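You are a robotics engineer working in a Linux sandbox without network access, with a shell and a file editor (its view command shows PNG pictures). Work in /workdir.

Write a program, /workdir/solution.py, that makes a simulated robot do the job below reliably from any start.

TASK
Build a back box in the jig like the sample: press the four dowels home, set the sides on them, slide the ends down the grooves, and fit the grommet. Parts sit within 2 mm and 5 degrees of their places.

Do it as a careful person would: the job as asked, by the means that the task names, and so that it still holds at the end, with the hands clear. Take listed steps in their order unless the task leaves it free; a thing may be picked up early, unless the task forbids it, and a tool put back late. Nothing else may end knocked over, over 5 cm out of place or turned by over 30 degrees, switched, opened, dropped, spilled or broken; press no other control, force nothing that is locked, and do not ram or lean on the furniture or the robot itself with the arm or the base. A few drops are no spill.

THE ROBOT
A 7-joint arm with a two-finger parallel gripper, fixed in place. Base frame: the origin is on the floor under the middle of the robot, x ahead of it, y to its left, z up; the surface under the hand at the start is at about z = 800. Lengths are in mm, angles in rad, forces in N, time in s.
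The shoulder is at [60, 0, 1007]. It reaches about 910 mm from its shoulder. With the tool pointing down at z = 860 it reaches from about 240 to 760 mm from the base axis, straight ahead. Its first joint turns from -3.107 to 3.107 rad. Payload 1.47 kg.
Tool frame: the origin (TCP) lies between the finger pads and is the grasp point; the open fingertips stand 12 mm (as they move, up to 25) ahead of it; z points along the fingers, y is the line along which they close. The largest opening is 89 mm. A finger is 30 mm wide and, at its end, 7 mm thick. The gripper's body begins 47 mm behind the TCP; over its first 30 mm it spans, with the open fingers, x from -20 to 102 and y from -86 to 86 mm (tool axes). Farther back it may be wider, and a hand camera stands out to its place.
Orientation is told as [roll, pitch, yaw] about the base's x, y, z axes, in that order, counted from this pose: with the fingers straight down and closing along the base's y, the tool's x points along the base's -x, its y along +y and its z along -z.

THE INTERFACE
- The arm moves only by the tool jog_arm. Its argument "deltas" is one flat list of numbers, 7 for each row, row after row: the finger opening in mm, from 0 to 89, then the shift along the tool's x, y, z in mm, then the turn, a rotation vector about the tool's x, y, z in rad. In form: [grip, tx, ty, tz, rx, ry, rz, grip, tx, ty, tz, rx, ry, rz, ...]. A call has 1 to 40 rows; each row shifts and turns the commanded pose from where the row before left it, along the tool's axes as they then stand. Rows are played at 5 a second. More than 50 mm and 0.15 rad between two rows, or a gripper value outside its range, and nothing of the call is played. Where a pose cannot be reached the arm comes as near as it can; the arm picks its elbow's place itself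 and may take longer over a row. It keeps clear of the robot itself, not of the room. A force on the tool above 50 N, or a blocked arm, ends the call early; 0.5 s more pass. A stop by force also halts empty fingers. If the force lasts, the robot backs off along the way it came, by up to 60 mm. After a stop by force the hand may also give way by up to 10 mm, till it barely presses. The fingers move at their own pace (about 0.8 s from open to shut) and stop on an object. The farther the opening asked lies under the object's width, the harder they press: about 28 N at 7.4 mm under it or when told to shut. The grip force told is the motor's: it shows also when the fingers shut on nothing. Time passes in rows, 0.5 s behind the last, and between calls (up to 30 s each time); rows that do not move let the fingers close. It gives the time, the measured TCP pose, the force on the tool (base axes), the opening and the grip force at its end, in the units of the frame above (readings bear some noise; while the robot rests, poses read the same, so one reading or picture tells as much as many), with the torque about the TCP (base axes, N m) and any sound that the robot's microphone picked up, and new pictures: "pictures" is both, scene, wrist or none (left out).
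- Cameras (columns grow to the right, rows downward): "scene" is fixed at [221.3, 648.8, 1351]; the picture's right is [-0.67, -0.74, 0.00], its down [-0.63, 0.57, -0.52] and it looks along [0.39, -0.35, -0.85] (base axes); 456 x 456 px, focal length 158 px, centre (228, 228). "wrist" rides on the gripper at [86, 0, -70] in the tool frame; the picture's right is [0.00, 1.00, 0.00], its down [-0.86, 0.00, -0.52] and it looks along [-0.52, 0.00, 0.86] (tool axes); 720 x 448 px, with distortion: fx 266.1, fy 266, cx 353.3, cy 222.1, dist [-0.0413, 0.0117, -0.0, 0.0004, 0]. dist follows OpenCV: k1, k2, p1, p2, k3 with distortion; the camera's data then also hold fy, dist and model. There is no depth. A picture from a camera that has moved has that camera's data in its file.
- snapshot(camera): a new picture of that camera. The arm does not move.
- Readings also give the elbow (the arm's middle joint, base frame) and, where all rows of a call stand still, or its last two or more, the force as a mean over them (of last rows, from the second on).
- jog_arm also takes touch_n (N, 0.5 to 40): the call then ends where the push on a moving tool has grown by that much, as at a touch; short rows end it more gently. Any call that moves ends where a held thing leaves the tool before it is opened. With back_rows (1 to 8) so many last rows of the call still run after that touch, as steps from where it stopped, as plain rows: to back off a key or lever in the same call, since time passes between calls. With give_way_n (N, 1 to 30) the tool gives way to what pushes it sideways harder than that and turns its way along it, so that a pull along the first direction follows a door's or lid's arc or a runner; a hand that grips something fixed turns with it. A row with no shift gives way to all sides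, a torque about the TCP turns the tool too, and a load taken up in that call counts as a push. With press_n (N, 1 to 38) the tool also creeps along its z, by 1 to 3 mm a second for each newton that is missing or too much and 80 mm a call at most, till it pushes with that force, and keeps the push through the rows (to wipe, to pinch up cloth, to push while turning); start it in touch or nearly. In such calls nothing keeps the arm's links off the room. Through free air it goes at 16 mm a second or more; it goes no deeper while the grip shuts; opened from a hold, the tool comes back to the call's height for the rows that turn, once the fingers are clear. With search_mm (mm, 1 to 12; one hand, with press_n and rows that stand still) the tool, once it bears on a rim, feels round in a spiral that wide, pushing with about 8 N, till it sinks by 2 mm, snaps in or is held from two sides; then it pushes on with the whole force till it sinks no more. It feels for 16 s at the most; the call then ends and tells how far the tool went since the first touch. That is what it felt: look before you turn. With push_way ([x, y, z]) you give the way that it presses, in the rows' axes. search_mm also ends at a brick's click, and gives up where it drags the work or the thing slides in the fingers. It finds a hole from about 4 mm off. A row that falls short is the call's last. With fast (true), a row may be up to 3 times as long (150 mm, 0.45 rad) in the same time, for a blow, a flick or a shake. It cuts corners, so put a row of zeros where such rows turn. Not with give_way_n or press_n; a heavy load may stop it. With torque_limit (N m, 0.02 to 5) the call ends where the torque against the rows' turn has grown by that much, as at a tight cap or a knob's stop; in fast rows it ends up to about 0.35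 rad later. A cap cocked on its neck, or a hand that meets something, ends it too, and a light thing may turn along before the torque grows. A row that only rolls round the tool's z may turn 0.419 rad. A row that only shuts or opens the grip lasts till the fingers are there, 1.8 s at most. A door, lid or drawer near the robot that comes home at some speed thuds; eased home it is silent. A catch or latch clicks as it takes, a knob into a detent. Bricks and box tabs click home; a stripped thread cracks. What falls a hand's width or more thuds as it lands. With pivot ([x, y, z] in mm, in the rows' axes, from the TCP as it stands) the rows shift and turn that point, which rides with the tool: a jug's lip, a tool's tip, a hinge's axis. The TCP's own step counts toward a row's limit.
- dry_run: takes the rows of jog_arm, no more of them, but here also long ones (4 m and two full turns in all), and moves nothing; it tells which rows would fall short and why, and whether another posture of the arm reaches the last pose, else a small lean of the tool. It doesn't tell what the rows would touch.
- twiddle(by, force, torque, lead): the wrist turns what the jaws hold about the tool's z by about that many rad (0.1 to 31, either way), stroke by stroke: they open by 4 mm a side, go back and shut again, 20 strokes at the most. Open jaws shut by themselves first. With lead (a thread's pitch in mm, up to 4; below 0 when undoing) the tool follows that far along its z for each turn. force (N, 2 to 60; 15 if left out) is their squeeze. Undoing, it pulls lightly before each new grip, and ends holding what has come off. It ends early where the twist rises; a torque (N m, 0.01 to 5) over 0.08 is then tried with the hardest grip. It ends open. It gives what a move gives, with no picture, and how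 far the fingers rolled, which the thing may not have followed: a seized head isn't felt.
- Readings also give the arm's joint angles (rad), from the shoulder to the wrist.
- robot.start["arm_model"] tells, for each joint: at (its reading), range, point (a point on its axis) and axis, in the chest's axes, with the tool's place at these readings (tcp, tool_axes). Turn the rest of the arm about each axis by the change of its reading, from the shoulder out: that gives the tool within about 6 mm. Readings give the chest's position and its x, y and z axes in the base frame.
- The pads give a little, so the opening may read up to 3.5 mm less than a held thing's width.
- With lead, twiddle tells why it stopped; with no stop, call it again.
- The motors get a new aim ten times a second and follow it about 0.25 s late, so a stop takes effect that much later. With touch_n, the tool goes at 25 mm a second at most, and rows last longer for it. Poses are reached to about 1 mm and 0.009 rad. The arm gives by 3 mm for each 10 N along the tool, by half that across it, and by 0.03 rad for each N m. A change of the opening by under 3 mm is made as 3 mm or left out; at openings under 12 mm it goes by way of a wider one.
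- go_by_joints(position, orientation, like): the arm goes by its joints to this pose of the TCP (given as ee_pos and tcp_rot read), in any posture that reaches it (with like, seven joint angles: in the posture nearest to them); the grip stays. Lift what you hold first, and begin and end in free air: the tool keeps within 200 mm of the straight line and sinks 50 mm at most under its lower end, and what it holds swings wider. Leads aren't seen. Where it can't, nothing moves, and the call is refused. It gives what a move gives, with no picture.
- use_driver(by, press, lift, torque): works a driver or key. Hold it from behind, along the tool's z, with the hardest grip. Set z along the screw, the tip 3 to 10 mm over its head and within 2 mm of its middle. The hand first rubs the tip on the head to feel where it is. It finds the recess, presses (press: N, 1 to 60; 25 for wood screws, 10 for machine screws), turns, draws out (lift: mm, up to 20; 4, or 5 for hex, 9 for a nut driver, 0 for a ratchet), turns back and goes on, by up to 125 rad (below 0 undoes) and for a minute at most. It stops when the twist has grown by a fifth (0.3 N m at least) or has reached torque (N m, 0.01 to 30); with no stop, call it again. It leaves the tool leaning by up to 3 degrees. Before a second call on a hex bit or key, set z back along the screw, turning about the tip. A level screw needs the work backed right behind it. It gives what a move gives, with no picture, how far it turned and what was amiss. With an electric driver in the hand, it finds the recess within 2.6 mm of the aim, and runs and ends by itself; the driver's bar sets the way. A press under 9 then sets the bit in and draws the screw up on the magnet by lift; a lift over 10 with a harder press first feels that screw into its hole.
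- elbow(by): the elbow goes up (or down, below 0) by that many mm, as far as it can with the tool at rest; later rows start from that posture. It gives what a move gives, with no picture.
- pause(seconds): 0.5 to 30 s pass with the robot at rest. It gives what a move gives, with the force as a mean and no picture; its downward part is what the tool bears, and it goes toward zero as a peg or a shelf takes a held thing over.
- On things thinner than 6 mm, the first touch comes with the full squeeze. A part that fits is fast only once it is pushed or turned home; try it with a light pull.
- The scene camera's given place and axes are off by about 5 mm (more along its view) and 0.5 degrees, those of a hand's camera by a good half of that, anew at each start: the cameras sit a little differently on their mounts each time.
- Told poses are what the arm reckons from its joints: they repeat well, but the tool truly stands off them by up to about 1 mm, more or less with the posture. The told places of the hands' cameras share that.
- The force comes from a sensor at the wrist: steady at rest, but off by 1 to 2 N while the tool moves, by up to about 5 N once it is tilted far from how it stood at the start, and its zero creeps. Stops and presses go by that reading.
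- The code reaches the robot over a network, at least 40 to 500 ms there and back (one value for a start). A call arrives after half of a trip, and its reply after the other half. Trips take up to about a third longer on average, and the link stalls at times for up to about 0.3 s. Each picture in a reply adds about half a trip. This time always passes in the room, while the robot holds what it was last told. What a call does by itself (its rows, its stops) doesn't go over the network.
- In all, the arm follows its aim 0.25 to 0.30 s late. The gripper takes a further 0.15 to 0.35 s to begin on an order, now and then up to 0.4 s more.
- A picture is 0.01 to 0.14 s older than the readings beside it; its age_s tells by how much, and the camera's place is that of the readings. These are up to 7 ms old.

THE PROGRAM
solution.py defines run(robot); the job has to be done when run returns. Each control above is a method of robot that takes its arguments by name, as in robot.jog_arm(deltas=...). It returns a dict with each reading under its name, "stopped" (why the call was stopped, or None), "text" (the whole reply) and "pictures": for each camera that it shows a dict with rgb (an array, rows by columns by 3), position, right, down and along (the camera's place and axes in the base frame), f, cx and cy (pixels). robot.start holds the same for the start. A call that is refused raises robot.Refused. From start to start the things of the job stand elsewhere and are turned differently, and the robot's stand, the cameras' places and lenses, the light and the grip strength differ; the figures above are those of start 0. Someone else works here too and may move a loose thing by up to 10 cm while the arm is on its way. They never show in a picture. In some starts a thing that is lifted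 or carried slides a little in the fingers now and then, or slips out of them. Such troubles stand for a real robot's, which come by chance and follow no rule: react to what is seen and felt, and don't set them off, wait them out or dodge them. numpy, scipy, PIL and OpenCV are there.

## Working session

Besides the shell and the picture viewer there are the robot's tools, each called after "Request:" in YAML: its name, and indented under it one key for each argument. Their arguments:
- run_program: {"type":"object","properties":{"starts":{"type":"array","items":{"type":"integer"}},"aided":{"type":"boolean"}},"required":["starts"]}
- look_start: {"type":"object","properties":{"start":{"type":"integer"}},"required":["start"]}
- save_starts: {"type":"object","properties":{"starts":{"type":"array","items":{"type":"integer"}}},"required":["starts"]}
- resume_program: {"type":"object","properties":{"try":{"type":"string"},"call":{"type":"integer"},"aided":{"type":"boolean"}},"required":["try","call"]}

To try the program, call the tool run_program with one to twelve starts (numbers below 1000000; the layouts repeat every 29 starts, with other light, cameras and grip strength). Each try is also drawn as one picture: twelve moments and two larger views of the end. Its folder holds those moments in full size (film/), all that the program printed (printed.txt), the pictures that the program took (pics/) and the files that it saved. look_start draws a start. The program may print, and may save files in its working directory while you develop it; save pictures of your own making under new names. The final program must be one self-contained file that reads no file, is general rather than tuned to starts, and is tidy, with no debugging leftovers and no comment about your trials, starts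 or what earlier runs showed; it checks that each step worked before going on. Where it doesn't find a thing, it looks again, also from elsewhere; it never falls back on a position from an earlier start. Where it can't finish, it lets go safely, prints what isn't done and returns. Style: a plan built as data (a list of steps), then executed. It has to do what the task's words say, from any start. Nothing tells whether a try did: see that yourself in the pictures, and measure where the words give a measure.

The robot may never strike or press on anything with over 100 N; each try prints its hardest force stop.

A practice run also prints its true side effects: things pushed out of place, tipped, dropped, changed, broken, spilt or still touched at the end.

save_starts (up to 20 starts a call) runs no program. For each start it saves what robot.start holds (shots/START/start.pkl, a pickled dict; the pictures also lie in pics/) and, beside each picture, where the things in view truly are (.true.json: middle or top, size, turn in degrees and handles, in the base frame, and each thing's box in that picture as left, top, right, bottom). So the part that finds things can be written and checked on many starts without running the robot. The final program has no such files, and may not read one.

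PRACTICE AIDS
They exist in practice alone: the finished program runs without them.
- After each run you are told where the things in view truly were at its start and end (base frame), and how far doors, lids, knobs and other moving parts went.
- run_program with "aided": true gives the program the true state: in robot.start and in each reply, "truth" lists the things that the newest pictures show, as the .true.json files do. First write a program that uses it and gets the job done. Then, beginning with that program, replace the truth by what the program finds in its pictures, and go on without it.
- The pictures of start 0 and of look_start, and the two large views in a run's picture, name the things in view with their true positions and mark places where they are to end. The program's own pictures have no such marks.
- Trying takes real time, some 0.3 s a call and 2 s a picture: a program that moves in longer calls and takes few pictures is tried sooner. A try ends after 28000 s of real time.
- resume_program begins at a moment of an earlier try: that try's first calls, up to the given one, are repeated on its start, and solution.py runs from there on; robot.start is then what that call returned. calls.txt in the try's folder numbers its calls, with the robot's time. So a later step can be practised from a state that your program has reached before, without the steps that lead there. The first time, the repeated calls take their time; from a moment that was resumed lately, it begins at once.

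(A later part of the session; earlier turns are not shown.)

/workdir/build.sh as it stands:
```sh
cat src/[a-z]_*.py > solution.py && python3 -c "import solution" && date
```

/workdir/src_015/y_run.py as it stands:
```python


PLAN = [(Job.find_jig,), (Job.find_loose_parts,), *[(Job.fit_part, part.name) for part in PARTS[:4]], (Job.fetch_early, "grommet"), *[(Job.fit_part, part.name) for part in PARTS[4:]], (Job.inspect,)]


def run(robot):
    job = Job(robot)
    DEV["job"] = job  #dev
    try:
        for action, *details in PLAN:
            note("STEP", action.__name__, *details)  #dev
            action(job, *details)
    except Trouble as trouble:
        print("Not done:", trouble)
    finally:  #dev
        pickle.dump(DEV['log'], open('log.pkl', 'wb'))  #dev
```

```bash
cd /workdir && cat src/f_job.py src/y_run.py src/z_dev.py
```

```text
# ---------------------------------------------------------------- the job

def spiral(along, across, pitch):
    """Level offsets, a pitch apart, that fill an ellipse ring by ring."""
    rings = round(along / pitch)
    grid = pitch * np.array([(i + j % 2 / 2, 0.87 * j, 0) for i, j in product(range(-rings, rings + 1), repeat=2)])
    ring = np.ceil(rings * np.hypot(grid[:, 0] / along, grid[:, 1] / across) - 0.2)
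    return grid[np.lexsort((np.arctan2(grid[:, 1], grid[:, 0]), ring))][:np.sum(ring <= rings)]


class Job(Bench):
    """Picks the parts up, stands fallen ones up again, and fits them."""

    # ---- choosing a grip

    def places(self, part, back=None):
        """The poses in which the part sits right in the box."""
        yaws = (0,) if part.shape in (SIDE, DOWEL) else (0, np.pi)
        return [(back or self.back) * part.place * Pose(yaw=yaw) for yaw in yaws]

    def tool_for(self, part, pose, grip, headroom):
        """The tool pose for the part at that pose, rolled about the part's foot if out of reach, and the roll."""
        return self.arm.within_reach(pose * grip, pose(0, 0, part.shape.low[2]), headroom, pose.R[:, 0])

    def fitting_grips(self, part):
        """Tool poses on an upright part, rated by how well the arm reaches them both there and in the box."""
        arm, foot = self.arm, part.at(0, 0, part.shape.low[2])
        offsets = (0, -20, 20, -45, 45) if part.shape is SIDE else (0, -7, 7, -12, 12)
        for heading, lean, offset in product((0, np.pi), np.arange(-0.32, 0.5, 0.04), offsets):
            grip = arm.tips_at((offset, 0, part.pinch), heading, lean)
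            cost = min(arm.strain(*self.tool_for(part, place, grip, part.entry + 20)) for place in self.places(part))
            cost += abs(lean) + 3 * lean ** 2 + 2 * abs(offset) / part.size[0]
            for slant in (0,) if part.store else (0, -0.14, 0.14):
                tool, roll = self.tool_for(part, part.at.turned(slant * part.at.R[:, 0], foot), grip, 60)
                yield cost + arm.strain(tool, (roll + abs(slant)) / 3), tool

    def lifting_grips(self, part):
        """Tool poses from above on a part that lies any way up."""
        for frame, offset in product(level_frames(part.at), (0, -7, 7, -13, 13)):
            _, width, height = (part.across(axis) for axis in frame.R.T)
            if width < 87:
                tool = frame * self.arm.tips_at((offset, 0, max(1.5 - height / 2, height / 2 - 25)), 0, 0, width)
                tool, tipped = self.arm.within_reach(tool, frame.p, 60)
                sunk = np.abs(frame.R[:, 2] @ tool.R[:, :2]) @ (15, width / 2 + 8)
                yield self.arm.strain(tool, tipped / 10) + width / 50 + abs(offset) / 20, tool.moved(sunk * UP)

    def best_grip(self, part, grips, more=()):
        """The cost and tool pose of the best grip that leaves the fingers room."""
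        best, things = (np.inf, None), [*self.things(part), *more]
        for cost, tool in sorted(grips(part), key=lambda grip: grip[0]):
            if cost > best[0]:
                break
            points = tool(hand_points(clear_of(part.across(tool.R[:, 1]))))
            cost += sum(np.clip(overlap(points, things, margin) + 1, 0, 3) for margin in (-2, 0, 2))
            best = min(best, (cost, tool), key=lambda grip: grip[0])
        note("grip", fmt(best[1] * Pose(self.arm.tips), part.at), best[0])  #dev
        return best

    # ---- picking up and putting down

    def way_out(self, part, tool):
        """How far the tool has to rise from that pose for the fingers to clear the part's top."""
        return part.at(part.shape.points)[:, 2].max() - tool(hand_points(self.arm.opening))[:, 2].min()

    def pick(self, part, grips):
        arm = self.arm
        _, tool = self.best_grip(part, grips)
        for _ in range(3):
            arm.opening = clear_of(part.across(tool.R[:, 1]))
            above = self.way_out(part, tool) + 20
            self.go(tool.moved(above * UP), look=True)
            pose, likeness = self.match(part, [arm.view], part.at, 3)
            if likeness < 0.58:
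                raise Trouble(f"the {part.name} is not where it was")
            part.at = pose
            _, tool = self.best_grip(part, grips)
            if np.abs(arm.aim.gap_to(tool.moved(above * UP)) * [1, 1, 1, 50, 50, 50]).max() < 6:
                break
        views = [arm.view]
        arm.settle(tool.moved((above - 12) * UP), arm.tips, tries=0)
        arm.tare()
        thin = part.across(UP) < 7  # the fingertips have to go right down beside it
        touched = arm.rise(12 - above - 3 * thin, step=2 if thin else 4, touch=2)
        if arm.pose.p[2] > tool.p[2] + 4:
            raise Trouble(f"the fingers met something on their way round the {part.name}")
        if not touched:
            arm.settle(tool, arm.tips, within=0.7, tries=1)
        arm.move(look=True)
        part.at, _ = self.match(part, views + [arm.view], part.at, 1.5)
        part.handled = True
        arm.grip(0)
        self.held = arm.pose.inv * part.at
        self.held = self.held.turned(np.cross(self.held.R @ nearest_axis(self.held, Y), Y), arm.tips)
        self.held.p[1] = arm.tips[1]
        self.check_hold(part)
        if np.linalg.norm(arm.load[:2]) > 1.5:
            arm.bear(arm.pose, 0, arm.tips)
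        arm.rise(12, step=4)

    def held_width(self, part):
        return part.size @ np.abs(nearest_axis(self.held, Y))

    def holds(self, part):
        return self.held and abs(self.arm.width - self.held_width(part)) < 2.5

    def check_hold(self, part):
        if not self.holds(part):
            raise Trouble(f"the {part.name} is not in the fingers")

    def let_go(self, part, pose):
        opening, part.at, self.held = clear_of(self.held_width(part)), pose, None
        self.arm.grip(opening)
        self.arm.rise(self.way_out(part, self.arm.pose) + 10, step=8)

    def free_spot(self, part, stages, more=()):
        """A frame on the table with room and reach for each stage: a pose of the part and one of the tool."""
        arm, options, things = self.arm, [], [*self.things(part), (CARTONS, self.back), *more]
        outline = np.vstack([pose(part.shape.points) + UP for pose, _ in stages])
        hands = [tool(hand_points(clear_of(part.size @ np.abs(nearest_axis(pose, tool.R[:, 1]))))) for pose, tool in stages]
        for x, y, yaw in product(range(-300, 141, 20), range(-115, 76, 20), np.arange(24) * np.pi / 12):
            frame = self.back * Pose((x, y, TABLE), yaw=yaw)
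            tools = [frame * tool for _, tool in stages]
            if all(arm.reaches(tool.moved(80 * UP)) for tool in tools):
                options.append((sum(map(arm.strain, tools)) + np.linalg.norm(frame.p - arm.pose.p) / 1000 + y / 500, frame))
        for margin, (_, frame) in product((20, 8), sorted(options, key=lambda option: option[0])):
            if (self.back.inv(frame(outline))[:, 1].min() > -135
                    and overlap(frame(np.vstack([outline, *hands])), things, margin) < 0):
                note("spot", fmt(frame), _, [round(arm.bearing(frame * t), 1) for _, t in stages])  #dev
                return frame
        raise Trouble(f"there is no room to put the {part.name} down")

    def put(self, part, pose):
        self.go(pose.moved(20 * UP) * self.held.inv, part)
        self.arm.tare()
        self.arm.rise(-26, step=1.5, touch=1.5)
        self.arm.move(look=True)  #dev
        self.let_go(part, pose)

    def set_down(self, part, more=()):
        """Puts the part on a free spot of the table, the same way up as it is held."""
        pose = self.arm.pose * self.held
        stand = Pose((0, 0, part.size @ np.abs(nearest_axis(pose, UP)) / 2)) * level_frames(pose)[0].inv * pose
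        self.put(part, self.free_spot(part, [(stand, stand * self.held.inv)], more) * stand)

    def upend(self, part):
        """Gives a fallen part a quarter turn: lays it where there is room, takes it aslant and tips it forward."""
        up = nearest_axis(part.at, UP)
        forward = X if up[2] or (up[1] and part.shape is SIDE) else -UP
        axes = np.array([forward, np.cross(up, forward), up])
        length, width, height = np.abs(axes) @ part.size
        lying, standing = Pose((0, 0, height / 2), axes), Pose((0, 0, length / 2), turn(ACROSS * Y) @ axes)
        corner = (-4, 0, max(1.5, height / 2 - 15))
        grip = lying.inv * self.arm.tips_at(corner, 0, 1.13 if height < 50 else ACROSS, width) * Pose(15 * X)
        self.pick(part, self.lifting_grips)
        frame = self.free_spot(part, [(lying, lying * self.held.inv), (lying, lying * grip), (standing, standing * grip)])
        self.put(part, frame * lying)
        self.go(self.arm.tips_at(frame(-60, 0, height + 60), frame.yaw))
        self.pick(part, lambda _: [(0, part.at * grip)])
        self.put(part, frame * standing)

    def recover(self, part):
        """Gets clear after a trouble, finds the part again and has it stand upright."""
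        arm = self.arm
        if not self.holds(part):
            if self.held:
                pose, self.held = arm.pose * self.held, None
                part.at = pose.moved(UP * overlap(pose(part.shape.points), self.things(part)[:1], 0))
            arm.grip(max(arm.opening, clear_of(0)))
        arm.rise(25, step=5)
        if self.held:
            self.set_down(part)
        for _ in range(4):
            self.search(part)
            if part.upright:
                return
            self.upend(part)
        raise Trouble(f"the {part.name} does not stay upright")

    # ---- fitting

    def regard(self, part):
        """Measures how the part sits in the fingers, where it may have slid on the way."""
        views, before, spin = [self.arm.view], self.arm.pose * self.held, 1 / part.size[0]
        same, kept = fit(views, part.shape, before, (0, 1, 0, 0, 0, spin))
        lower, share = max((fit(views, part.shape, before.moved(-drop * UP), (8, 0.6, 3, 0, 0.15, spin))
                            for drop in (0, 4, 8, 12, 16)), key=lambda found: found[1])
        shift = np.linalg.norm(lower(part.shape.points) - same(part.shape.points), axis=1).max()
        slid = share > kept + 0.15 and shift > 3
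        note("in hand", fmt(same, before), kept, "SLID" if slid else "slid", fmt(lower, before), share)  #dev
        self.held = self.arm.pose.inv * (lower if slid else same)

    def bring(self, part):
        """Carries the part over its seat and measures both. Returns the tool pose that would put it home."""
        arm = self.arm

        def goal(back):
            entries = [self.tool_for(part, place.moved(part.entry * UP), self.held.inv, 10)
                       for place in self.places(part, back)]
            tool, roll = min(entries, key=lambda entry: arm.strain(*entry))
            return tool.moved(-part.entry * UP), roll

        dev_drop(part)  #dev
        self.go(goal(self.back)[0].moved((part.entry + 16) * UP), part, look=True)
        self.check_hold(part)
        if part.shape is not DOWEL:
            self.regard(part)
        members = [(BACK, Pose())] + [(other.shape, other.place) for other in self.parts.values() if other.done]
        back, share = fit([arm.view], Group(members, part.place.p, 110), self.back, (1.5, 1.5, 0, 0, 0, 0),
                          [(part.shape, arm.pose * self.held)])
        note("seat", fmt(back), share)  #dev
        arm.tare()
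        return goal(back if share > 0.6 else self.back)

    def stand_in_hole(self, part, goal):
        """Sets a dowel in the mouth of its hole, where it gives under a push as it would not on the rim."""
        arm, foot = self.arm, self.held(0, 0, part.shape.low[2])
        if arm.move(goal.moved((part.entry + 3) * UP), step=3, touch=1.5):
            goal = goal.moved((arm.pose.p[2] - goal.p[2] - part.entry) * UP)  # it has slid down in the fingers
            arm.rise(3)
        for offset in spiral(5.4, 2.4, 1.8):
            spot = goal.moved(self.back.R @ part.place.R @ offset)
            arm.settle(spot.moved((part.entry + 3) * UP), foot)
            if not arm.rise(-12, step=1, touch=1.5):
                raise Trouble(f"the {part.name} met nothing")
            heights = [arm.pose.p[2]]
            for force in (4, 10):
                spot = arm.press(spot, force, foot)
                heights.append(arm.pose.p[2])
            note("sunk", -np.diff(heights), "depth", -self.back.inv(arm.pose(foot))[2], "offset", (arm.pose(foot) - goal(foot)) @ self.back.R)  #dev
            gave = arm.snapped or (heights[0] - heights[2] > 0.8 and heights[1] - heights[2] > 0.4)
            arm.ease(spot, foot)
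            if gave:
                return
            arm.rise(heights[0] - heights[2] + 3)
        raise Trouble(f"the {part.name} did not find its hole")

    def slide_in(self, part, goal, enough):
        """Lowers the part until it is within enough of its place, feeling round wherever it is caught."""
        arm, foot = self.arm, self.held(0, 0, part.shape.low[2])
        arm.settle(goal.moved((part.entry + 3) * UP), foot)
        for _ in range(4):
            arm.rise(goal.p[2] - 6 - arm.aim.p[2], step=2, touch=1.5)
            if arm.pose.p[2] < goal.p[2] + enough:
                note("height", arm.pose.p[2] - goal.p[2], "offset", (arm.pose(foot) - goal(foot)) @ self.back.R)  #dev
                return
            arm.bear(Pose(arm.pose.p, goal.R), 3, foot)
            middle = arm.aim
            for offset in spiral(3.2, 1.6, 0.8):
                arm.move(middle.moved(self.back.R @ part.place.R @ offset))
                if arm.load[2] < 1.2:
                    break
            else:
                break
        raise Trouble(f"the {part.name} did not find its way in")

    def insert(self, part):
        arm = self.arm
        goal, roll = self.bring(part)
        if part.shape is DOWEL:
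            self.stand_in_hole(part, goal)
        elif part.shape is SIDE and roll > 0.015:
            # At the end of its reach the arm holds a side aslant; it slides down once it is eased upright.
            self.slide_in(part, goal, part.entry - 1.2)
            arm.move(look=True)  #dev
            slant = (arm.pose * self.held).R[:, 2] * [1, 1, 0]
            arm.grip(part.size[1] + 4)
            arm.move(arm.aim.moved(-36 * slant), step=1)
            arm.move(look=True)  #dev
        else:
            self.slide_in(part, goal, 9)
        self.let_go(part, arm.pose * self.held)

    def press_home(self, part):
        """Presses on the part's top with the shut fingertips, and feels that it then stands at its height."""
        arm = self.arm
        top = self.back(part.place(-25 * (part.shape is NOTCHED_END), 0, part.shape.high[2]))
        heading = self.ahead + ACROSS * (part.shape is GROMMET)
        tool, _ = arm.within_reach(arm.tips_at(top, heading), top, 20)
        arm.grip(0)
        arm.travel(tool.moved(max(12, arm.aim.p[2] - tool.p[2]) * UP), 0)
        for pressed, force in enumerate((32, 40, 45, 0)):
            arm.settle(tool.moved((arm.aim.p[2] - tool.p[2]) * UP), arm.tips, within=0.6, tries=1)
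            arm.tare()
            if not arm.rise(tool.p[2] - 4 - arm.aim.p[2], step=1.5, touch=1.5):
                raise Trouble(f"the {part.name} is not on its seat")
            proud = arm.pose.p[2] - tool.p[2]
            note("proud", proud)  #dev
            if force and (proud > 1.3 or not pressed):
                try:
                    spot = arm.press(tool.moved(-2 * UP), force if proud > 1.3 else 20, arm.tips)
                    arm.ease(spot, arm.tips, 12 if arm.pose.p[2] > tool.p[2] + 1 else 50)
                except Trouble:
                    arm.move()
            arm.rise(max(4, proud + 2 + tool.p[2] - arm.aim.p[2]), step=6)
            if proud < 1.3:
                return
        raise Trouble(f"the {part.name} stands {proud:.0f} mm too high")

    # ---- the steps of the plan

    def fit_part(self, part):
        place = self.back * part.place
        if np.linalg.norm(part.at.p - place.p) > 2:
            self.pick(part, self.fitting_grips)
            self.insert(part)
        self.press_home(part)
        part.at, part.done = place, True

    def bring_forward(self, part):
        """Moves a part to the front if the finished box would stand in the way of picking it up."""
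        box = [(other.shape, self.back * other.place) for other in self.parts.values()]
        if self.best_grip(part, self.fitting_grips, box)[0] > self.best_grip(part, self.fitting_grips)[0] + 0.5:
            self.pick(part, self.fitting_grips)
            self.set_down(part, box)

    def persist(self, step, name):
        """Does a step with a part, and after each trouble recovers and does it anew."""
        part = self.parts[name]
        DEV["part"] = name  #dev
        for attempt in range(6):
            if attempt == DEV.get("attempts"): return dev_skip(self, part)  #dev
            try:
                if attempt:
                    self.recover(part)
                return step(self, part)
            except Trouble as trouble:
                print(f"{name}: {trouble}")
                note("TROUBLE", trouble)  #dev
        raise Trouble(f"the {name} could not be fitted")

    def inspect(self):
        self.arm.opening = 89
        views = [self.look_at(self.back(x, 0, 21), 190, self.ahead, 0.2) for x in (50, -50)]
        for part in list(self.parts.values())[4:]:
            pose, likeness = self.match(part, views, self.back * part.place, 2, False)
            note("final", fmt(pose, self.back * part.place), likeness)  #dev


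PLAN = [(Job.find_jig,), (Job.find_loose_parts,), *[(Job.persist, Job.fit_part, part.name) for part in PARTS[:4]], (Job.persist, Job.bring_forward, "grommet"), *[(Job.persist, Job.fit_part, part.name) for part in PARTS[4:]], (Job.inspect,)]


def run(robot):
    job = Job(robot)
    dev_start(job)  #dev
    try:
        for action, *details in PLAN:
            note("STEP", action.__name__, *details[1:])  #dev
            action(job, *details)
    except Trouble as trouble:
        print("Not done:", trouble)
    finally:  #dev
        pickle.dump(DEV['log'], open('log.pkl', 'wb'))  #dev

import pickle, sys, inspect
np.set_printoptions(suppress=True, linewidth=220, precision=2)
DEV = dict(n=0, log=[], ref=Pose(), quiet=False)
LOG = []
def say(*a):
    LOG.append(' '.join(map(str, a))); open('trace.txt', 'a').write(LOG[-1] + '\n')
def note(*a): say('   ', *[round(float(x), 2) if isinstance(x, (float, np.floating)) else x for x in a])
def fmt(P, ref=None):
    Q = (ref or DEV['ref']).inv * P
    return f'{Q.p.round(2)} rpy {Rotation.from_matrix(Q.R).as_euler("xyz", degrees=True).round(2)}'
def trace(arm):
    DEV['n'] += 1; r = DEV['ref']; o = arm.reply
    who = '<'.join(f.function for f in inspect.stack(0)[2:4])
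    DEV['log'].append(dict({k: v for k, v in o.items() if k not in ('pictures', 'truth')}, aim=(arm.aim.p, arm.aim.R), load=arm.load, who=who, mount=arm.mount, pic=arm.view is not None, ref=(r.p, r.R), opening=arm.opening, truth=o.get('truth') if arm.view else None, job=snapshot()))
    R = r.R.T @ arm.pose.R
    f1 = lambda v, n=1: '[' + ' '.join(f'{x:.{n}f}' for x in v) + ']'
    say(DEV['n'], who[:22], f1(r.inv(arm.pose.p)), 'a' + f1((arm.aim.p - arm.pose.p) @ r.R), 'z' + f1(np.degrees(R[:2, 2])), 'h%.1f' % np.degrees(np.arctan2(R[0, 1], -R[1, 1])),
          'F' + f1(arm.load[:3] @ r.R), 'T' + f1(arm.load[3:] @ r.R, 2), 'w', o['width'], (o.get('stopped') or '').replace('stopped in row', 'STOP').replace('the force on the tool', 'F')[:44], o.get('heard') or '', 'PIC' if arm.view else '')
def truth(arm, name):
    T = arm.reply.get('truth') or []
    if isinstance(T, dict): T = T['things']
    return [Pose(t['centre'], yaw=np.radians(t['yaw'])) for t in T if t['name'] == name]
def snapshot():
    j = DEV.get('job'); P = lambda p: p and (p.p.tolist(), p.R.tolist())
    return j and dict(part=DEV.get('part'), held=P(j.held), plywood=None if j.plywood is None else j.plywood.tolist(), tips=j.arm.tips.tolist(), parts={n: (P(p.at), p.done) for n, p in j.parts.items()})
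TRUE_NAMES={'dowel':'wooden dowel','side':'grooved side','plain end':'plain end','notched end':'notched end','grommet':'cable grommet'}
def true(job, part):
    T = job.arm.reply.get('truth') or []
    if isinstance(T, dict): T = T['things']
    T = [t for t in T if t['name'] == [b for a, b in TRUE_NAMES.items() if a in part.name][0]]
    if not T: return ''
    t = min(T, key=lambda t: np.linalg.norm(t['centre'] - part.at.p))
    return f"true {((t['centre'] - part.at.p) @ job.back.R).round()} yaw {wrap(t['yaw'] - np.degrees(job.back.yaw), 360):.0f} tilt {t['tilt']}"
def dev_start(job):
    DEV['job'] = job; DEV['rng'] = np.random.default_rng(int(job.arm.view.rgb.sum()))
    DEV['todrop'] = DROPS(DEV['rng']); DEV['attempts'] = ATTEMPTS
def dev_drop(part):
    if part.name in DEV.get('todrop', ()): DEV['todrop'].remove(part.name); DEV['drop'] = True
def dev_let_fall(arm, rows):
    DEV['drop'] = False; k = int(DEV['rng'].uniform(0.1, 0.9) * min(len(rows) - 3, 35))
    rows = [[r[0] if i < k else arm.width + 3.5, *r[1:]] for i, r in enumerate(rows[:k + 5])]
    arm.read(arm.robot.jog_arm(deltas=[float(v) for r in rows for v in r]))
    for r in rows: arm.aim = arm.aim.nudged(np.array(r[1:], float))
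    trace(arm); raise Trouble('drop')
def dev_skip(job, part):
    job.arm.grip(clear_of(job.arm.width)); job.arm.rise(40); job.held = None; note('SKIP')
DROPS = lambda rng: [f'dowel {rng.integers(1, 3)}', f'dowel {rng.integers(3, 5)}', ('far side', 'near side')[rng.integers(2)], ('plain end', 'notched end')[rng.integers(2)], 'grommet']
ATTEMPTS = 3
```

```bash
cd /workdir && cat sh.sh ed.py && sed -i 's/^DROPS = lambda rng: \[f/#DROPS = lambda rng: [f/' src/z_dev.py && echo 'DROPS = lambda rng: []' >> src/z_dev.py && sed -i 's/^ATTEMPTS = 3/ATTEMPTS = 4/' src/z_dev.py && sh build.sh && python3 -m pyflakes solution.py 2>&1 | head
```

```text
show () 
{ 
    awk -v a=$2 -v b=$3 '{ if ($1+0>0) n=$1+0 } n>=a&&n<=b' runs/$1/trace.txt | cut -c1-150 | sed -E 's/ h[-0-9.]+ / /; s/<[a-z_]*//'
}
notes () { awk '{ if ($1+0>0) n=$1+0; else print n, $0 }' runs/$1/trace.txt | sed -E 's/ +/ /g; s/\[ /[/g; s/ \]/]/g; s/rpy \[-?0\. -?0\. /yaw[/g; s/([0-9]\.[0-9])[0-9]([] ])/\1\2/g;' | grep -E "${2:-.}"; }
def sub(f,a,b,n=1):
    f='src/'+f; s=open(f).read(); assert s.count(a)>=1,(f,a); open(f,'w').write(s.replace(a,b) if n==0 else s.replace(a,b,n))
def between(f,a,b,new):
    f='src/'+f; s=open(f).read(); i=s.index(a); j=s.index(b,i); open(f,'w').write(s[:i]+new+s[j:])
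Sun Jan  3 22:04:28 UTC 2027
python3.13: No module named pyflakes
```

Request:
run_program:
  starts: [3,6,16,21,22,0,11,27,28,1,10,20]
  aided: true

```text
start 3: the program ran to its end; ended at 544 s after 247 calls; force stops 0; side effects: none; picture: runs/016_start3/film.png
truly, at the start (base frame, mm): grooved side middle [365.0, 461.0, 821.0], turned -47.0 degrees; grooved side middle [410.0, 677.0, 821.0], turned 161.0 degrees; plain end middle [668.0, 343.0, 825.0], turned -49.0 degrees; notched end middle [699.0, 306.0, 825.0], turned -49.0 degrees; cable grommet middle [698.0, 212.0, 813.0], turned 116.0 degrees; wooden dowel middle [437.0, 443.0, 817.0], turned -49.0 degrees; wooden dowel middle [457.0, 420.0, 817.0], turned -49.0 degrees; wooden dowel middle [476.0, 397.0, 817.0], turned -49.0 degrees; wooden dowel middle [496.0, 374.0, 817.0], turned -49.0 degrees
truly, at the end (base frame, mm): grooved side middle [596.0, 519.0, 837.0], turned 131.0 degrees; grooved side middle [428.0, 683.0, 806.0], turned 180.0 degrees; plain end middle [668.0, 343.0, 825.0], turned -49.0 degrees; notched end middle [699.0, 306.0, 825.0], turned -49.0 degrees; cable grommet middle [698.0, 212.0, 813.0], turned 116.0 degrees; wooden dowel middle [569.0, 414.0, 820.0], turned -50.0 degrees; sample box middle [837.0, 430.0, 826.0], turned -49.0 degrees; plywood back middle [562.0, 490.0, 811.0], turned -49.0 degrees; three-socket carton middle [714.0, 671.0, 829.0], turned -87.0 degrees
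truly, parts that move: shipping carton lid turns from 0 (shut) to 170 (open) degrees: -0 at the start, -0 to -0 on the way, -0 at the end
far side: the far side is not where it was
near side: stopped in row 10: the held thing left the tool; the commanded pose is now the measured one
near side: out of reach
near side: out of reach
near side: out of reach
plain end: out of reach
plain end: out of reach
plain end: out of reach
plain end: out of reach
notched end: out of reach
notched end: out of reach
notched end: out of reach
notched end: out of reach
grommet: out of reach
grommet: out of reach
grommet: out of reach
grommet: out of reach
Not done: out of reach

start 6: the program ran to its end; ended at 1786 s after 586 calls; force stops 0; side effects: none; picture: runs/016_start6/film.png
truly, at the start (base frame, mm): grooved side middle [342.0, 620.0, 821.0], turned 43.0 degrees; grooved side middle [324.0, 657.0, 821.0], turned -139.0 degrees; plain end middle [595.0, 423.0, 825.0], turned -48.0 degrees; notched end middle [627.0, 388.0, 825.0], turned -48.0 degrees; cable grommet middle [585.0, 592.0, 813.0], turned 179.0 degrees; wooden dowel middle [362.0, 517.0, 817.0], turned -48.0 degrees; wooden dowel middle [382.0, 494.0, 817.0], turned -48.0 degrees; wooden dowel middle [402.0, 472.0, 817.0], turned -48.0 degrees; wooden dowel middle [422.0, 450.0, 817.0], turned -48.0 degrees
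truly, at the end (base frame, mm): grooved side middle [553.0, 627.0, 806.0], turned 132.0 degrees; grooved side middle [452.0, 538.0, 837.0], turned -48.0 degrees; plain end middle [425.0, 633.0, 837.0], turned -47.0 degrees; notched end middle [544.0, 502.0, 837.0], turned -47.0 degrees; cable grommet middle [544.0, 502.0, 844.0], turned 132.0 degrees; wooden dowel middle [501.0, 663.0, 806.0], turned -49.0 degrees; wooden dowel middle [584.0, 571.0, 806.0], turned -48.0 degrees; plywood back middle [485.0, 567.0, 811.0], turned -48.0 degrees; four-switch carton middle [540.0, 749.0, 815.0], turned 96.0 degrees; two-socket carton middle [533.0, 807.0, 815.0], turned 96.0 degrees; three-socket carton middle [632.0, 753.0, 829.0], turned -86.0 degrees; two-socket carton middle [527.0, 866.0, 815.0], turned -84.0 degrees; two-socket carton middle [411.0, 885.0, 815.0], turned -84.0 degrees; three-socket carton middle [628.0, 850.0, 835.0], turned -84.0 degrees; sample box middle [762.0, 515.0, 826.0], turned -48.0 degrees; four-switch carton middle [521.0, 925.0, 815.0], turned 96.0 degrees
truly, parts that move: shipping carton lid turns from 0 (shut) to 170 (open) degrees: -0 at the start, -0 to -0 on the way, -0 at the end
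dowel 1: the dowel 1 stands 5 mm too high
solution.py:906: UserWarning: Gimbal lock detected. Setting third angle to zero since it is not possible to uniquely determine all angles.
  found.append(self.match(part, near, guess, 4 + 3 * part.handled, not part.handled))
dowel 1: the dowel 1 was not found
dowel 1: the dowel 1 was not found
dowel 1: the dowel 1 was not found
dowel 2: the dowel 2 stands 4 mm too high
dowel 2: the dowel 2 was not found
dowel 2: the dowel 2 was not found
dowel 2: the dowel 2 is not where it was
far side: the far side is not on its seat
far side: the far side is not in the fingers
far side: the fingers met something on their way round the far side
far side: the fingers met something on their way round the far side
plain end: the plain end stands 2 mm too high

start 16: the program ran to its end; ended at 607 s after 258 calls; force stops 0; side effects: none; picture: runs/016_start16/film.png
truly, at the start (base frame, mm): grooved side middle [450.0, 544.0, 821.0], turned -136.0 degrees; grooved side middle [317.0, 666.0, 821.0], turned 44.0 degrees; plain end middle [685.0, 293.0, 825.0], turned -49.0 degrees; notched end middle [717.0, 257.0, 825.0], turned -49.0 degrees; cable grommet middle [697.0, 168.0, 813.0], turned 129.0 degrees; wooden dowel middle [453.0, 390.0, 817.0], turned -49.0 degrees; wooden dowel middle [473.0, 368.0, 817.0], turned -49.0 degrees; wooden dowel middle [493.0, 345.0, 817.0], turned -49.0 degrees; wooden dowel middle [513.0, 323.0, 817.0], turned -49.0 degrees
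truly, at the end (base frame, mm): grooved side middle [610.0, 468.0, 837.0], turned 131.0 degrees; grooved side middle [544.0, 410.0, 837.0], turned -49.0 degrees; plain end middle [519.0, 505.0, 837.0], turned -49.0 degrees; notched end middle [634.0, 372.0, 837.0], turned -49.0 degrees; cable grommet middle [635.0, 372.0, 844.0], turned 131.0 degrees; plywood back middle [577.0, 439.0, 811.0], turned -49.0 degrees; four-switch carton middle [635.0, 619.0, 815.0], turned 95.0 degrees; two-socket carton middle [629.0, 678.0, 815.0], turned 95.0 degrees; three-socket carton middle [728.0, 622.0, 829.0], turned -87.0 degrees; two-socket carton middle [625.0, 737.0, 815.0], turned -85.0 degrees; two-socket carton middle [509.0, 758.0, 815.0], turned -85.0 degrees; three-socket carton middle [725.0, 719.0, 835.0], turned -85.0 degrees; sample box middle [853.0, 382.0, 826.0], turned -49.0 degrees; four-switch carton middle [620.0, 796.0, 815.0], turned 95.0 degrees; four-switch carton middle [504.0, 817.0, 815.0], turned 95.0 degrees; three-socket carton middle [718.0, 792.0, 835.0], turned -86.0 degrees
truly, parts that move: shipping carton lid turns from 0 (shut) to 170 (open) degrees: -0 at the start, -0 to -0 on the way, -0 at the end
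grommet: the grommet is not where it was

start 21: the program ran to its end; ended at 933 s after 447 calls; force stops 1, the hardest at 50 N; side effects: none; picture: runs/016_start21/film.png
truly, at the start (base frame, mm): grooved side middle [218.0, 685.0, 821.0], turned -155.0 degrees; grooved side middle [325.0, 555.0, 821.0], turned 141.0 degrees; plain end middle [547.0, 448.0, 825.0], turned -43.0 degrees; notched end middle [582.0, 415.0, 825.0], turned -43.0 degrees; cable grommet middle [617.0, 332.0, 813.0], turned 70.0 degrees; wooden dowel middle [306.0, 522.0, 817.0], turned -43.0 degrees; wooden dowel middle [328.0, 501.0, 817.0], turned -43.0 degrees; wooden dowel middle [350.0, 481.0, 817.0], turned -43.0 degrees; wooden dowel middle [372.0, 460.0, 817.0], turned -43.0 degrees
truly, at the end (base frame, mm): grooved side middle [394.0, 550.0, 837.0], turned -43.0 degrees; grooved side middle [454.0, 614.0, 837.0], turned 137.0 degrees; plain end middle [360.0, 642.0, 837.0], turned -43.0 degrees; notched end middle [488.0, 522.0, 837.0], turned -43.0 degrees; cable grommet middle [488.0, 522.0, 844.0], turned 137.0 degrees; plywood back middle [425.0, 582.0, 811.0], turned -43.0 degrees; four-switch carton middle [464.0, 768.0, 815.0], turned 101.0 degrees; two-socket carton middle [453.0, 826.0, 815.0], turned 101.0 degrees; three-socket carton middle [556.0, 780.0, 829.0], turned -81.0 degrees; two-socket carton middle [442.0, 884.0, 815.0], turned -79.0 degrees; two-socket carton middle [325.0, 894.0, 815.0], turned -79.0 degrees; three-socket carton middle [544.0, 876.0, 835.0], turned -79.0 degrees; sample box middle [705.0, 553.0, 826.0], turned -43.0 degrees; four-switch carton middle [314.0, 952.0, 815.0], turned 101.0 degrees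; three-socket carton middle [530.0, 948.0, 835.0], turned -80.0 degrees; shipping carton lid middle [649.0, 917.0, 890.0], turned to -0.0 degrees (shut 0.0, open 170.0)
truly, parts that move: shipping carton lid turns from 0 (shut) to 170 (open) degrees: -0 at the start, -0 to -0 on the way, -0 at the end
dowel 1: the dowel 1 stands 4 mm too high
solution.py:906: UserWarning: Gimbal lock detected. Setting third angle to zero since it is not possible to uniquely determine all angles.
  found.append(self.match(part, near, guess, 4 + 3 * part.handled, not part.handled))
dowel 1: the dowel 1 stands 4 mm too high

start 22: the program ran to its end; ended at 978 s after 392 calls; force stops 0; side effects: none; picture: runs/016_start22/film.png
truly, at the start (base frame, mm): grooved side middle [331.0, 621.0, 821.0], turned 24.0 degrees; grooved side middle [293.0, 716.0, 821.0], turned 23.0 degrees; plain end middle [612.0, 390.0, 825.0], turned -49.0 degrees; notched end middle [644.0, 353.0, 825.0], turned -49.0 degrees; cable grommet middle [642.0, 255.0, 813.0], turned -173.0 degrees; wooden dowel middle [381.0, 489.0, 817.0], turned -49.0 degrees; wooden dowel middle [401.0, 466.0, 817.0], turned -49.0 degrees; wooden dowel middle [421.0, 443.0, 817.0], turned -49.0 degrees; wooden dowel middle [440.0, 421.0, 817.0], turned -49.0 degrees; plywood back middle [505.0, 536.0, 811.0], turned -49.0 degrees
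truly, at the end (base frame, mm): grooved side middle [539.0, 566.0, 837.0], turned 131.0 degrees; grooved side middle [472.0, 508.0, 837.0], turned -49.0 degrees; plain end middle [447.0, 603.0, 837.0], turned -49.0 degrees; notched end middle [562.0, 470.0, 837.0], turned -49.0 degrees; cable grommet middle [562.0, 470.0, 844.0], turned 131.0 degrees; wooden dowel middle [451.0, 449.0, 813.0], turned -40.0 degrees; plywood back middle [505.0, 536.0, 811.0], turned -49.0 degrees; four-switch carton middle [565.0, 716.0, 815.0], turned 95.0 degrees; two-socket carton middle [560.0, 775.0, 815.0], turned 94.0 degrees; three-socket carton middle [657.0, 718.0, 829.0], turned -87.0 degrees; two-socket carton middle [555.0, 834.0, 815.0], turned -85.0 degrees; two-socket carton middle [440.0, 856.0, 815.0], turned -85.0 degrees; three-socket carton middle [655.0, 815.0, 835.0], turned -85.0 degrees; sample box middle [781.0, 477.0, 826.0], turned -49.0 degrees; four-switch carton middle [551.0, 893.0, 815.0], turned 94.0 degrees; four-switch carton middle [435.0, 915.0, 815.0], turned 95.0 degrees
truly, parts that move: shipping carton lid turns from 0 (shut) to 170 (open) degrees: -0 at the start, -0 to -0 on the way, -0 at the end
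dowel 2: the dowel 2 stands 4 mm too high
solution.py:906: UserWarning: Gimbal lock detected. Setting third angle to zero since it is not possible to uniquely determine all angles.
  found.append(self.match(part, near, guess, 4 + 3 * part.handled, not part.handled))
dowel 2: the dowel 2 is not where it was
dowel 2: the dowel 2 is not in the fingers
solution.py:962: UserWarning: Gimbal lock detected. Setting third angle to zero since it is not possible to uniquely determine all angles.
  found = [self.match(part, views, guess, 5, not part.handled) for guess in [part.at] + homes]
dowel 2: the dowel 2 is not in the fingers
dowel 4: stopped in row 9: the held thing left the tool; the commanded pose is now the measured one
near side: stopped in row 14: the held thing left the tool; the commanded pose is now the measured one

start 0: the program ran to its end; ended at 676 s after 286 calls; force stops 0; side effects: none; picture: runs/016_start0/film.png
truly, at the start (base frame, mm): grooved side middle [260.0, 555.0, 821.0], turned -114.0 degrees; grooved side middle [180.0, 648.0, 821.0], turned -160.0 degrees; plain end middle [531.0, 351.0, 825.0], turned -42.0 degrees; notched end middle [567.0, 319.0, 825.0], turned -42.0 degrees; cable grommet middle [555.0, 432.0, 813.0], turned 159.0 degrees; wooden dowel middle [290.0, 422.0, 817.0], turned -42.0 degrees; wooden dowel middle [312.0, 401.0, 817.0], turned -42.0 degrees; wooden dowel middle [335.0, 381.0, 817.0], turned -42.0 degrees; wooden dowel middle [357.0, 361.0, 817.0], turned -42.0 degrees; plywood back middle [408.0, 484.0, 811.0], turned -42.0 degrees
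truly, at the end (base frame, mm): grooved side middle [437.0, 516.0, 837.0], turned 138.0 degrees; grooved side middle [378.0, 451.0, 837.0], turned -43.0 degrees; plain end middle [342.0, 543.0, 837.0], turned -42.0 degrees; notched end middle [472.0, 424.0, 837.0], turned -42.0 degrees; cable grommet middle [471.0, 424.0, 844.0], turned 138.0 degrees; plywood back middle [408.0, 484.0, 811.0], turned -42.0 degrees; four-switch carton middle [445.0, 670.0, 815.0], turned 102.0 degrees; two-socket carton middle [433.0, 727.0, 815.0], turned 101.0 degrees; three-socket carton middle [537.0, 682.0, 829.0], turned -80.0 degrees; two-socket carton middle [422.0, 785.0, 815.0], turned -78.0 degrees; two-socket carton middle [304.0, 794.0, 815.0], turned -78.0 degrees; three-socket carton middle [523.0, 779.0, 835.0], turned -78.0 degrees; sample box middle [689.0, 458.0, 826.0], turned -42.0 degrees; four-switch carton middle [410.0, 843.0, 815.0], turned 101.0 degrees; four-switch carton middle [292.0, 851.0, 815.0], turned 102.0 degrees; three-socket carton middle [508.0, 850.0, 835.0], turned -79.0 degrees
truly, parts that move: shipping carton lid turns from 0 (shut) to 170 (open) degrees: -0 at the start, -0 to -0 on the way, -0 at the end

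start 11: the program ran to its end; ended at 602 s after 261 calls; force stops 0; side effects: none; picture: runs/016_start11/film.png
truly, at the start (base frame, mm): grooved side middle [323.0, 554.0, 821.0], turned 58.0 degrees; grooved side middle [197.0, 651.0, 821.0], turned 83.0 degrees; plain end middle [598.0, 310.0, 825.0], turned -44.0 degrees; notched end middle [633.0, 276.0, 825.0], turned -44.0 degrees; cable grommet middle [679.0, 208.0, 813.0], turned 158.0 degrees; wooden dowel middle [359.0, 386.0, 817.0], turned -44.0 degrees; wooden dowel middle [380.0, 365.0, 817.0], turned -44.0 degrees; wooden dowel middle [402.0, 345.0, 817.0], turned -44.0 degrees; wooden dowel middle [424.0, 324.0, 817.0], turned -44.0 degrees
truly, at the end (base frame, mm): grooved side middle [508.0, 478.0, 837.0], turned 136.0 degrees; grooved side middle [447.0, 414.0, 837.0], turned -44.0 degrees; plain end middle [413.0, 506.0, 837.0], turned -44.0 degrees; notched end middle [540.0, 385.0, 837.0], turned -43.0 degrees; cable grommet middle [540.0, 385.0, 844.0], turned 136.0 degrees; plywood back middle [477.0, 446.0, 811.0], turned -44.0 degrees; four-switch carton middle [519.0, 630.0, 815.0], turned 100.0 degrees; two-socket carton middle [509.0, 688.0, 815.0], turned 100.0 degrees; three-socket carton middle [611.0, 641.0, 829.0], turned -82.0 degrees; two-socket carton middle [499.0, 746.0, 815.0], turned -79.0 degrees; two-socket carton middle [381.0, 758.0, 815.0], turned -80.0 degrees; three-socket carton middle [600.0, 737.0, 835.0], turned -80.0 degrees; sample box middle [758.0, 413.0, 826.0], turned -44.0 degrees; four-switch carton middle [488.0, 805.0, 815.0], turned 100.0 degrees; four-switch carton middle [371.0, 816.0, 815.0], turned 101.0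 degrees; three-socket carton middle [587.0, 809.0, 835.0], turned -81.0 degrees
truly, parts that move: shipping carton lid turns from 0 (shut) to 170 (open) degrees: -0 at the start, -0 to -0 on the way, -0 at the end

start 27: the program ran to its end; ended at 771 s after 327 calls; force stops 0; side effects: none; picture: runs/016_start27/film.png
truly, at the start (base frame, mm): grooved side middle [433.0, 551.0, 821.0], turned 52.0 degrees; grooved side middle [304.0, 613.0, 821.0], turned -175.0 degrees; plain end middle [668.0, 285.0, 825.0], turned -48.0 degrees; notched end middle [700.0, 250.0, 825.0], turned -48.0 degrees; cable grommet middle [713.0, 447.0, 813.0], turned 174.0 degrees; wooden dowel middle [436.0, 381.0, 817.0], turned -48.0 degrees; wooden dowel middle [456.0, 359.0, 817.0], turned -48.0 degrees; wooden dowel middle [476.0, 336.0, 817.0], turned -48.0 degrees; wooden dowel middle [496.0, 314.0, 817.0], turned -48.0 degrees
truly, at the end (base frame, mm): grooved side middle [592.0, 460.0, 837.0], turned 132.0 degrees; grooved side middle [526.0, 401.0, 837.0], turned -48.0 degrees; plain end middle [500.0, 496.0, 837.0], turned -48.0 degrees; notched end middle [617.0, 364.0, 837.0], turned -48.0 degrees; cable grommet middle [617.0, 364.0, 844.0], turned 132.0 degrees; plywood back middle [559.0, 430.0, 811.0], turned -48.0 degrees; four-switch carton middle [616.0, 611.0, 815.0], turned 96.0 degrees; two-socket carton middle [610.0, 670.0, 815.0], turned 95.0 degrees; three-socket carton middle [708.0, 615.0, 829.0], turned -86.0 degrees; two-socket carton middle [605.0, 729.0, 815.0], turned -84.0 degrees; two-socket carton middle [489.0, 750.0, 815.0], turned -84.0 degrees; three-socket carton middle [705.0, 712.0, 835.0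], turned -84.0 degrees; sample box middle [836.0, 376.0, 826.0], turned -48.0 degrees; four-switch carton middle [599.0, 788.0, 815.0], turned 95.0 degrees; four-switch carton middle [483.0, 808.0, 815.0], turned 96.0 degrees; three-socket carton middle [697.0, 784.0, 835.0], turned -85.0 degrees
truly, parts that move: shipping carton lid turns from 0 (shut) to 170 (open) degrees: -0 at the start, -0 to -0 on the way, -0 at the end
near side: stopped in row 5: the held thing left the tool; the commanded pose is now the measured one
plain end: stopped in row 12: the held thing left the tool; the commanded pose is now the measured one
plain end: stopped in row 7: the held thing left the tool; the commanded pose is now the measured one

start 28: the program ran to its end; ended at 722 s after 276 calls; force stops 1, the hardest at 50 N; side effects: none; picture: runs/016_start28/film.png
truly, at the start (base frame, mm): grooved side middle [371.0, 466.0, 821.0], turned 133.0 degrees; grooved side middle [282.0, 636.0, 821.0], turned -174.0 degrees; plain end middle [584.0, 341.0, 825.0], turned -50.0 degrees; notched end middle [615.0, 304.0, 825.0], turned -50.0 degrees; cable grommet middle [638.0, 531.0, 813.0], turned -127.0 degrees; wooden dowel middle [354.0, 442.0, 817.0], turned -50.0 degrees; wooden dowel middle [373.0, 419.0, 817.0], turned -50.0 degrees; wooden dowel middle [393.0, 396.0, 817.0], turned -50.0 degrees; wooden dowel middle [412.0, 373.0, 817.0], turned -50.0 degrees; plywood back middle [478.0, 488.0, 811.0], turned -50.0 degrees
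truly, at the end (base frame, mm): grooved side middle [512.0, 516.0, 837.0], turned 130.0 degrees; grooved side middle [445.0, 460.0, 837.0], turned -50.0 degrees; plain end middle [421.0, 555.0, 837.0], turned -50.0 degrees; notched end middle [535.0, 420.0, 837.0], turned -50.0 degrees; cable grommet middle [534.0, 420.0, 844.0], turned -50.0 degrees; plywood back middle [478.0, 488.0, 811.0], turned -50.0 degrees; four-switch carton middle [539.0, 668.0, 815.0], turned 94.0 degrees; two-socket carton middle [535.0, 727.0, 815.0], turned 94.0 degrees; three-socket carton middle [632.0, 669.0, 829.0], turned -88.0 degrees; two-socket carton middle [531.0, 786.0, 815.0], turned -85.0 degrees; two-socket carton middle [415.0, 809.0, 815.0], turned -86.0 degrees; three-socket carton middle [630.0, 766.0, 835.0], turned -86.0 degrees; sample box middle [753.0, 427.0, 826.0], turned -50.0 degrees; four-switch carton middle [527.0, 844.0, 815.0], turned 94.0 degrees; four-switch carton middle [411.0, 868.0, 815.0], turned 94.0 degrees; three-socket carton middle [625.0, 839.0, 835.0], turned -87.0 degrees
truly, parts that move: shipping carton lid turns from 0 (shut) to 170 (open) degrees: -0 at the start, -0 to -0 on the way, -0 at the end

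start 1: the program ran to its end; ended at 894 s after 358 calls; force stops 0; side effects: none; picture: runs/016_start1/film.png
truly, at the start (base frame, mm): grooved side middle [244.0, 558.0, 821.0], turned 37.0 degrees; grooved side middle [119.0, 595.0, 821.0], turned 32.0 degrees; plain end middle [513.0, 358.0, 825.0], turned -38.0 degrees; notched end middle [550.0, 328.0, 825.0], turned -38.0 degrees; cable grommet middle [420.0, 339.0, 813.0], turned -171.0 degrees; wooden dowel middle [267.0, 412.0, 817.0], turned -38.0 degrees; wooden dowel middle [291.0, 393.0, 817.0], turned -38.0 degrees; wooden dowel middle [314.0, 375.0, 817.0], turned -38.0 degrees; wooden dowel middle [338.0, 356.0, 817.0], turned -38.0 degrees; plywood back middle [380.0, 482.0, 811.0], turned -38.0 degrees; sample box middle [662.0, 476.0, 826.0], turned -38.0 degrees; four-switch carton middle [405.0, 670.0, 815.0], turned 106.0 degrees; three-socket carton middle [495.0, 689.0, 829.0], turned -76.0 degrees
truly, at the end (base frame, mm): grooved side middle [407.0, 516.0, 837.0], turned 142.0 degrees; grooved side middle [353.0, 447.0, 837.0], turned -38.0 degrees; plain end middle [311.0, 536.0, 837.0], turned -38.0 degrees; notched end middle [449.0, 428.0, 837.0], turned -38.0 degrees; cable grommet middle [449.0, 427.0, 844.0], turned 142.0 degrees; plywood back middle [380.0, 482.0, 811.0], turned -38.0 degrees; four-switch carton middle [405.0, 670.0, 815.0], turned 106.0 degrees; two-socket carton middle [389.0, 727.0, 815.0], turned 105.0 degrees; three-socket carton middle [495.0, 689.0, 829.0], turned -76.0 degrees; two-socket carton middle [373.0, 784.0, 815.0], turned -74.0 degrees; two-socket carton middle [256.0, 784.0, 815.0], turned -74.0 degrees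; three-socket carton middle [475.0, 784.0, 835.0], turned -74.0 degrees; sample box middle [662.0, 476.0, 826.0], turned -38.0 degrees; four-switch carton middle [358.0, 841.0, 815.0], turned 105.0 degrees; four-switch carton middle [240.0, 841.0, 815.0], turned 106.0 degrees; three-socket carton middle [455.0, 855.0, 835.0], turned -75.0 degrees
truly, parts that move: shipping carton lid turns from 0 (shut) to 170 (open) degrees: -0 at the start, -0 to -0 on the way, -0 at the end
dowel 1: stopped in row 8: the held thing left the tool; the commanded pose is now the measured one
solution.py:906: UserWarning: Gimbal lock detected. Setting third angle to zero since it is not possible to uniquely determine all angles.
  found.append(self.match(part, near, guess, 4 + 3 * part.handled, not part.handled))
solution.py:1035: UserWarning: Gimbal lock detected. Setting third angle to zero since it is not possible to uniquely determine all angles.
  _, tool = self.best_grip(part, grips)
solution.py:1044: UserWarning: Gimbal lock detected. Setting third angle to zero since it is not possible to uniquely determine all angles.
  _, tool = self.best_grip(part, grips)
solution.py:1040: UserWarning: Gimbal lock detected. Setting third angle to zero since it is not possible to uniquely determine all angles.
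  pose, likeness = self.match(part, [arm.view], part.at, 3)
solution.py:1057: UserWarning: Gimbal lock detected. Setting third angle to zero since it is not possible to uniquely determine all angles.
  part.at, _ = self.match(part, views + [arm.view], part.at, 1.5)
dowel 2: stopped in row 20: the held thing left the tool; the commanded pose is now the measured one

start 10: the program ran to its end; ended at 571 s after 266 calls; force stops 0; side effects: none; picture: runs/016_start10/film.png
truly, at the start (base frame, mm): grooved side middle [163.0, 604.0, 821.0], turned 69.0 degrees; grooved side middle [100.0, 697.0, 821.0], turned 29.0 degrees; plain end middle [491.0, 386.0, 825.0], turned -38.0 degrees; notched end middle [528.0, 357.0, 825.0], turned -38.0 degrees; cable grommet middle [448.0, 295.0, 813.0], turned 62.0 degrees; wooden dowel middle [245.0, 439.0, 817.0], turned -38.0 degrees; wooden dowel middle [269.0, 421.0, 817.0], turned -38.0 degrees; wooden dowel middle [292.0, 402.0, 817.0], turned -38.0 degrees; wooden dowel middle [316.0, 384.0, 817.0], turned -38.0 degrees; plywood back middle [358.0, 510.0, 811.0], turned -38.0 degrees
truly, at the end (base frame, mm): grooved side middle [385.0, 544.0, 837.0], turned 142.0 degrees; grooved side middle [330.0, 475.0, 837.0], turned -38.0 degrees; plain end middle [288.0, 563.0, 837.0], turned -38.0 degrees; notched end middle [426.0, 455.0, 837.0], turned -38.0 degrees; cable grommet middle [426.0, 455.0, 844.0], turned 142.0 degrees; plywood back middle [358.0, 510.0, 811.0], turned -38.0 degrees; four-switch carton middle [382.0, 698.0, 815.0], turned 106.0 degrees; two-socket carton middle [365.0, 755.0, 815.0], turned 105.0 degrees; three-socket carton middle [472.0, 717.0, 829.0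], turned -76.0 degrees; two-socket carton middle [350.0, 812.0, 815.0], turned -74.0 degrees; two-socket carton middle [232.0, 811.0, 815.0], turned -74.0 degrees; three-socket carton middle [451.0, 812.0, 835.0], turned -74.0 degrees; sample box middle [640.0, 505.0, 826.0], turned -38.0 degrees; four-switch carton middle [334.0, 868.0, 815.0], turned 105.0 degrees; four-switch carton middle [216.0, 868.0, 815.0], turned 106.0 degrees; three-socket carton middle [431.0, 883.0, 835.0], turned -75.0 degrees
truly, parts that move: shipping carton lid turns from 0 (shut) to 170 (open) degrees: -0 at the start, -0 to -0 on the way, -0 at the end

start 20: the program ran to its end; ended at 575 s after 263 calls; force stops 0; side effects: none; picture: runs/016_start20/film.png
truly, at the start (base frame, mm): grooved side middle [221.0, 618.0, 821.0], turned 105.0 degrees; grooved side middle [329.0, 406.0, 821.0], turned 128.0 degrees; plain end middle [519.0, 294.0, 825.0], turned -48.0 degrees; notched end middle [551.0, 258.0, 825.0], turned -48.0 degrees; cable grommet middle [573.0, 391.0, 813.0], turned 70.0 degrees; wooden dowel middle [287.0, 390.0, 817.0], turned -48.0 degrees; wooden dowel middle [307.0, 368.0, 817.0], turned -48.0 degrees; wooden dowel middle [327.0, 346.0, 817.0], turned -48.0 degrees; wooden dowel middle [347.0, 323.0, 817.0], turned -48.0 degrees; plywood back middle [410.0, 440.0, 811.0], turned -48.0 degrees
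truly, at the end (base frame, mm): grooved side middle [378.0, 410.0, 837.0], turned -48.0 degrees; grooved side middle [444.0, 468.0, 837.0], turned 132.0 degrees; plain end middle [352.0, 505.0, 837.0], turned -48.0 degrees; notched end middle [469.0, 373.0, 837.0], turned -48.0 degrees; cable grommet middle [470.0, 373.0, 844.0], turned 132.0 degrees; plywood back middle [410.0, 439.0, 811.0], turned -48.0 degrees; four-switch carton middle [467.0, 620.0, 815.0], turned 96.0 degrees; two-socket carton middle [461.0, 679.0, 815.0], turned 95.0 degrees; three-socket carton middle [560.0, 623.0, 829.0], turned -86.0 degrees; two-socket carton middle [456.0, 738.0, 815.0], turned -84.0 degrees; two-socket carton middle [340.0, 759.0, 815.0], turned -84.0 degrees; three-socket carton middle [556.0, 721.0, 835.0], turned -84.0 degrees; sample box middle [687.0, 384.0, 826.0], turned -48.0 degrees; four-switch carton middle [451.0, 797.0, 815.0], turned 95.0 degrees; four-switch carton middle [335.0, 818.0, 815.0], turned 96.0 degrees; three-socket carton middle [549.0, 793.0, 835.0], turned -85.0 degrees
truly, parts that move: shipping carton lid turns from 0 (shut) to 170 (open) degrees: -0 at the start, -0 to -0 on the way, -0 at the end
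```

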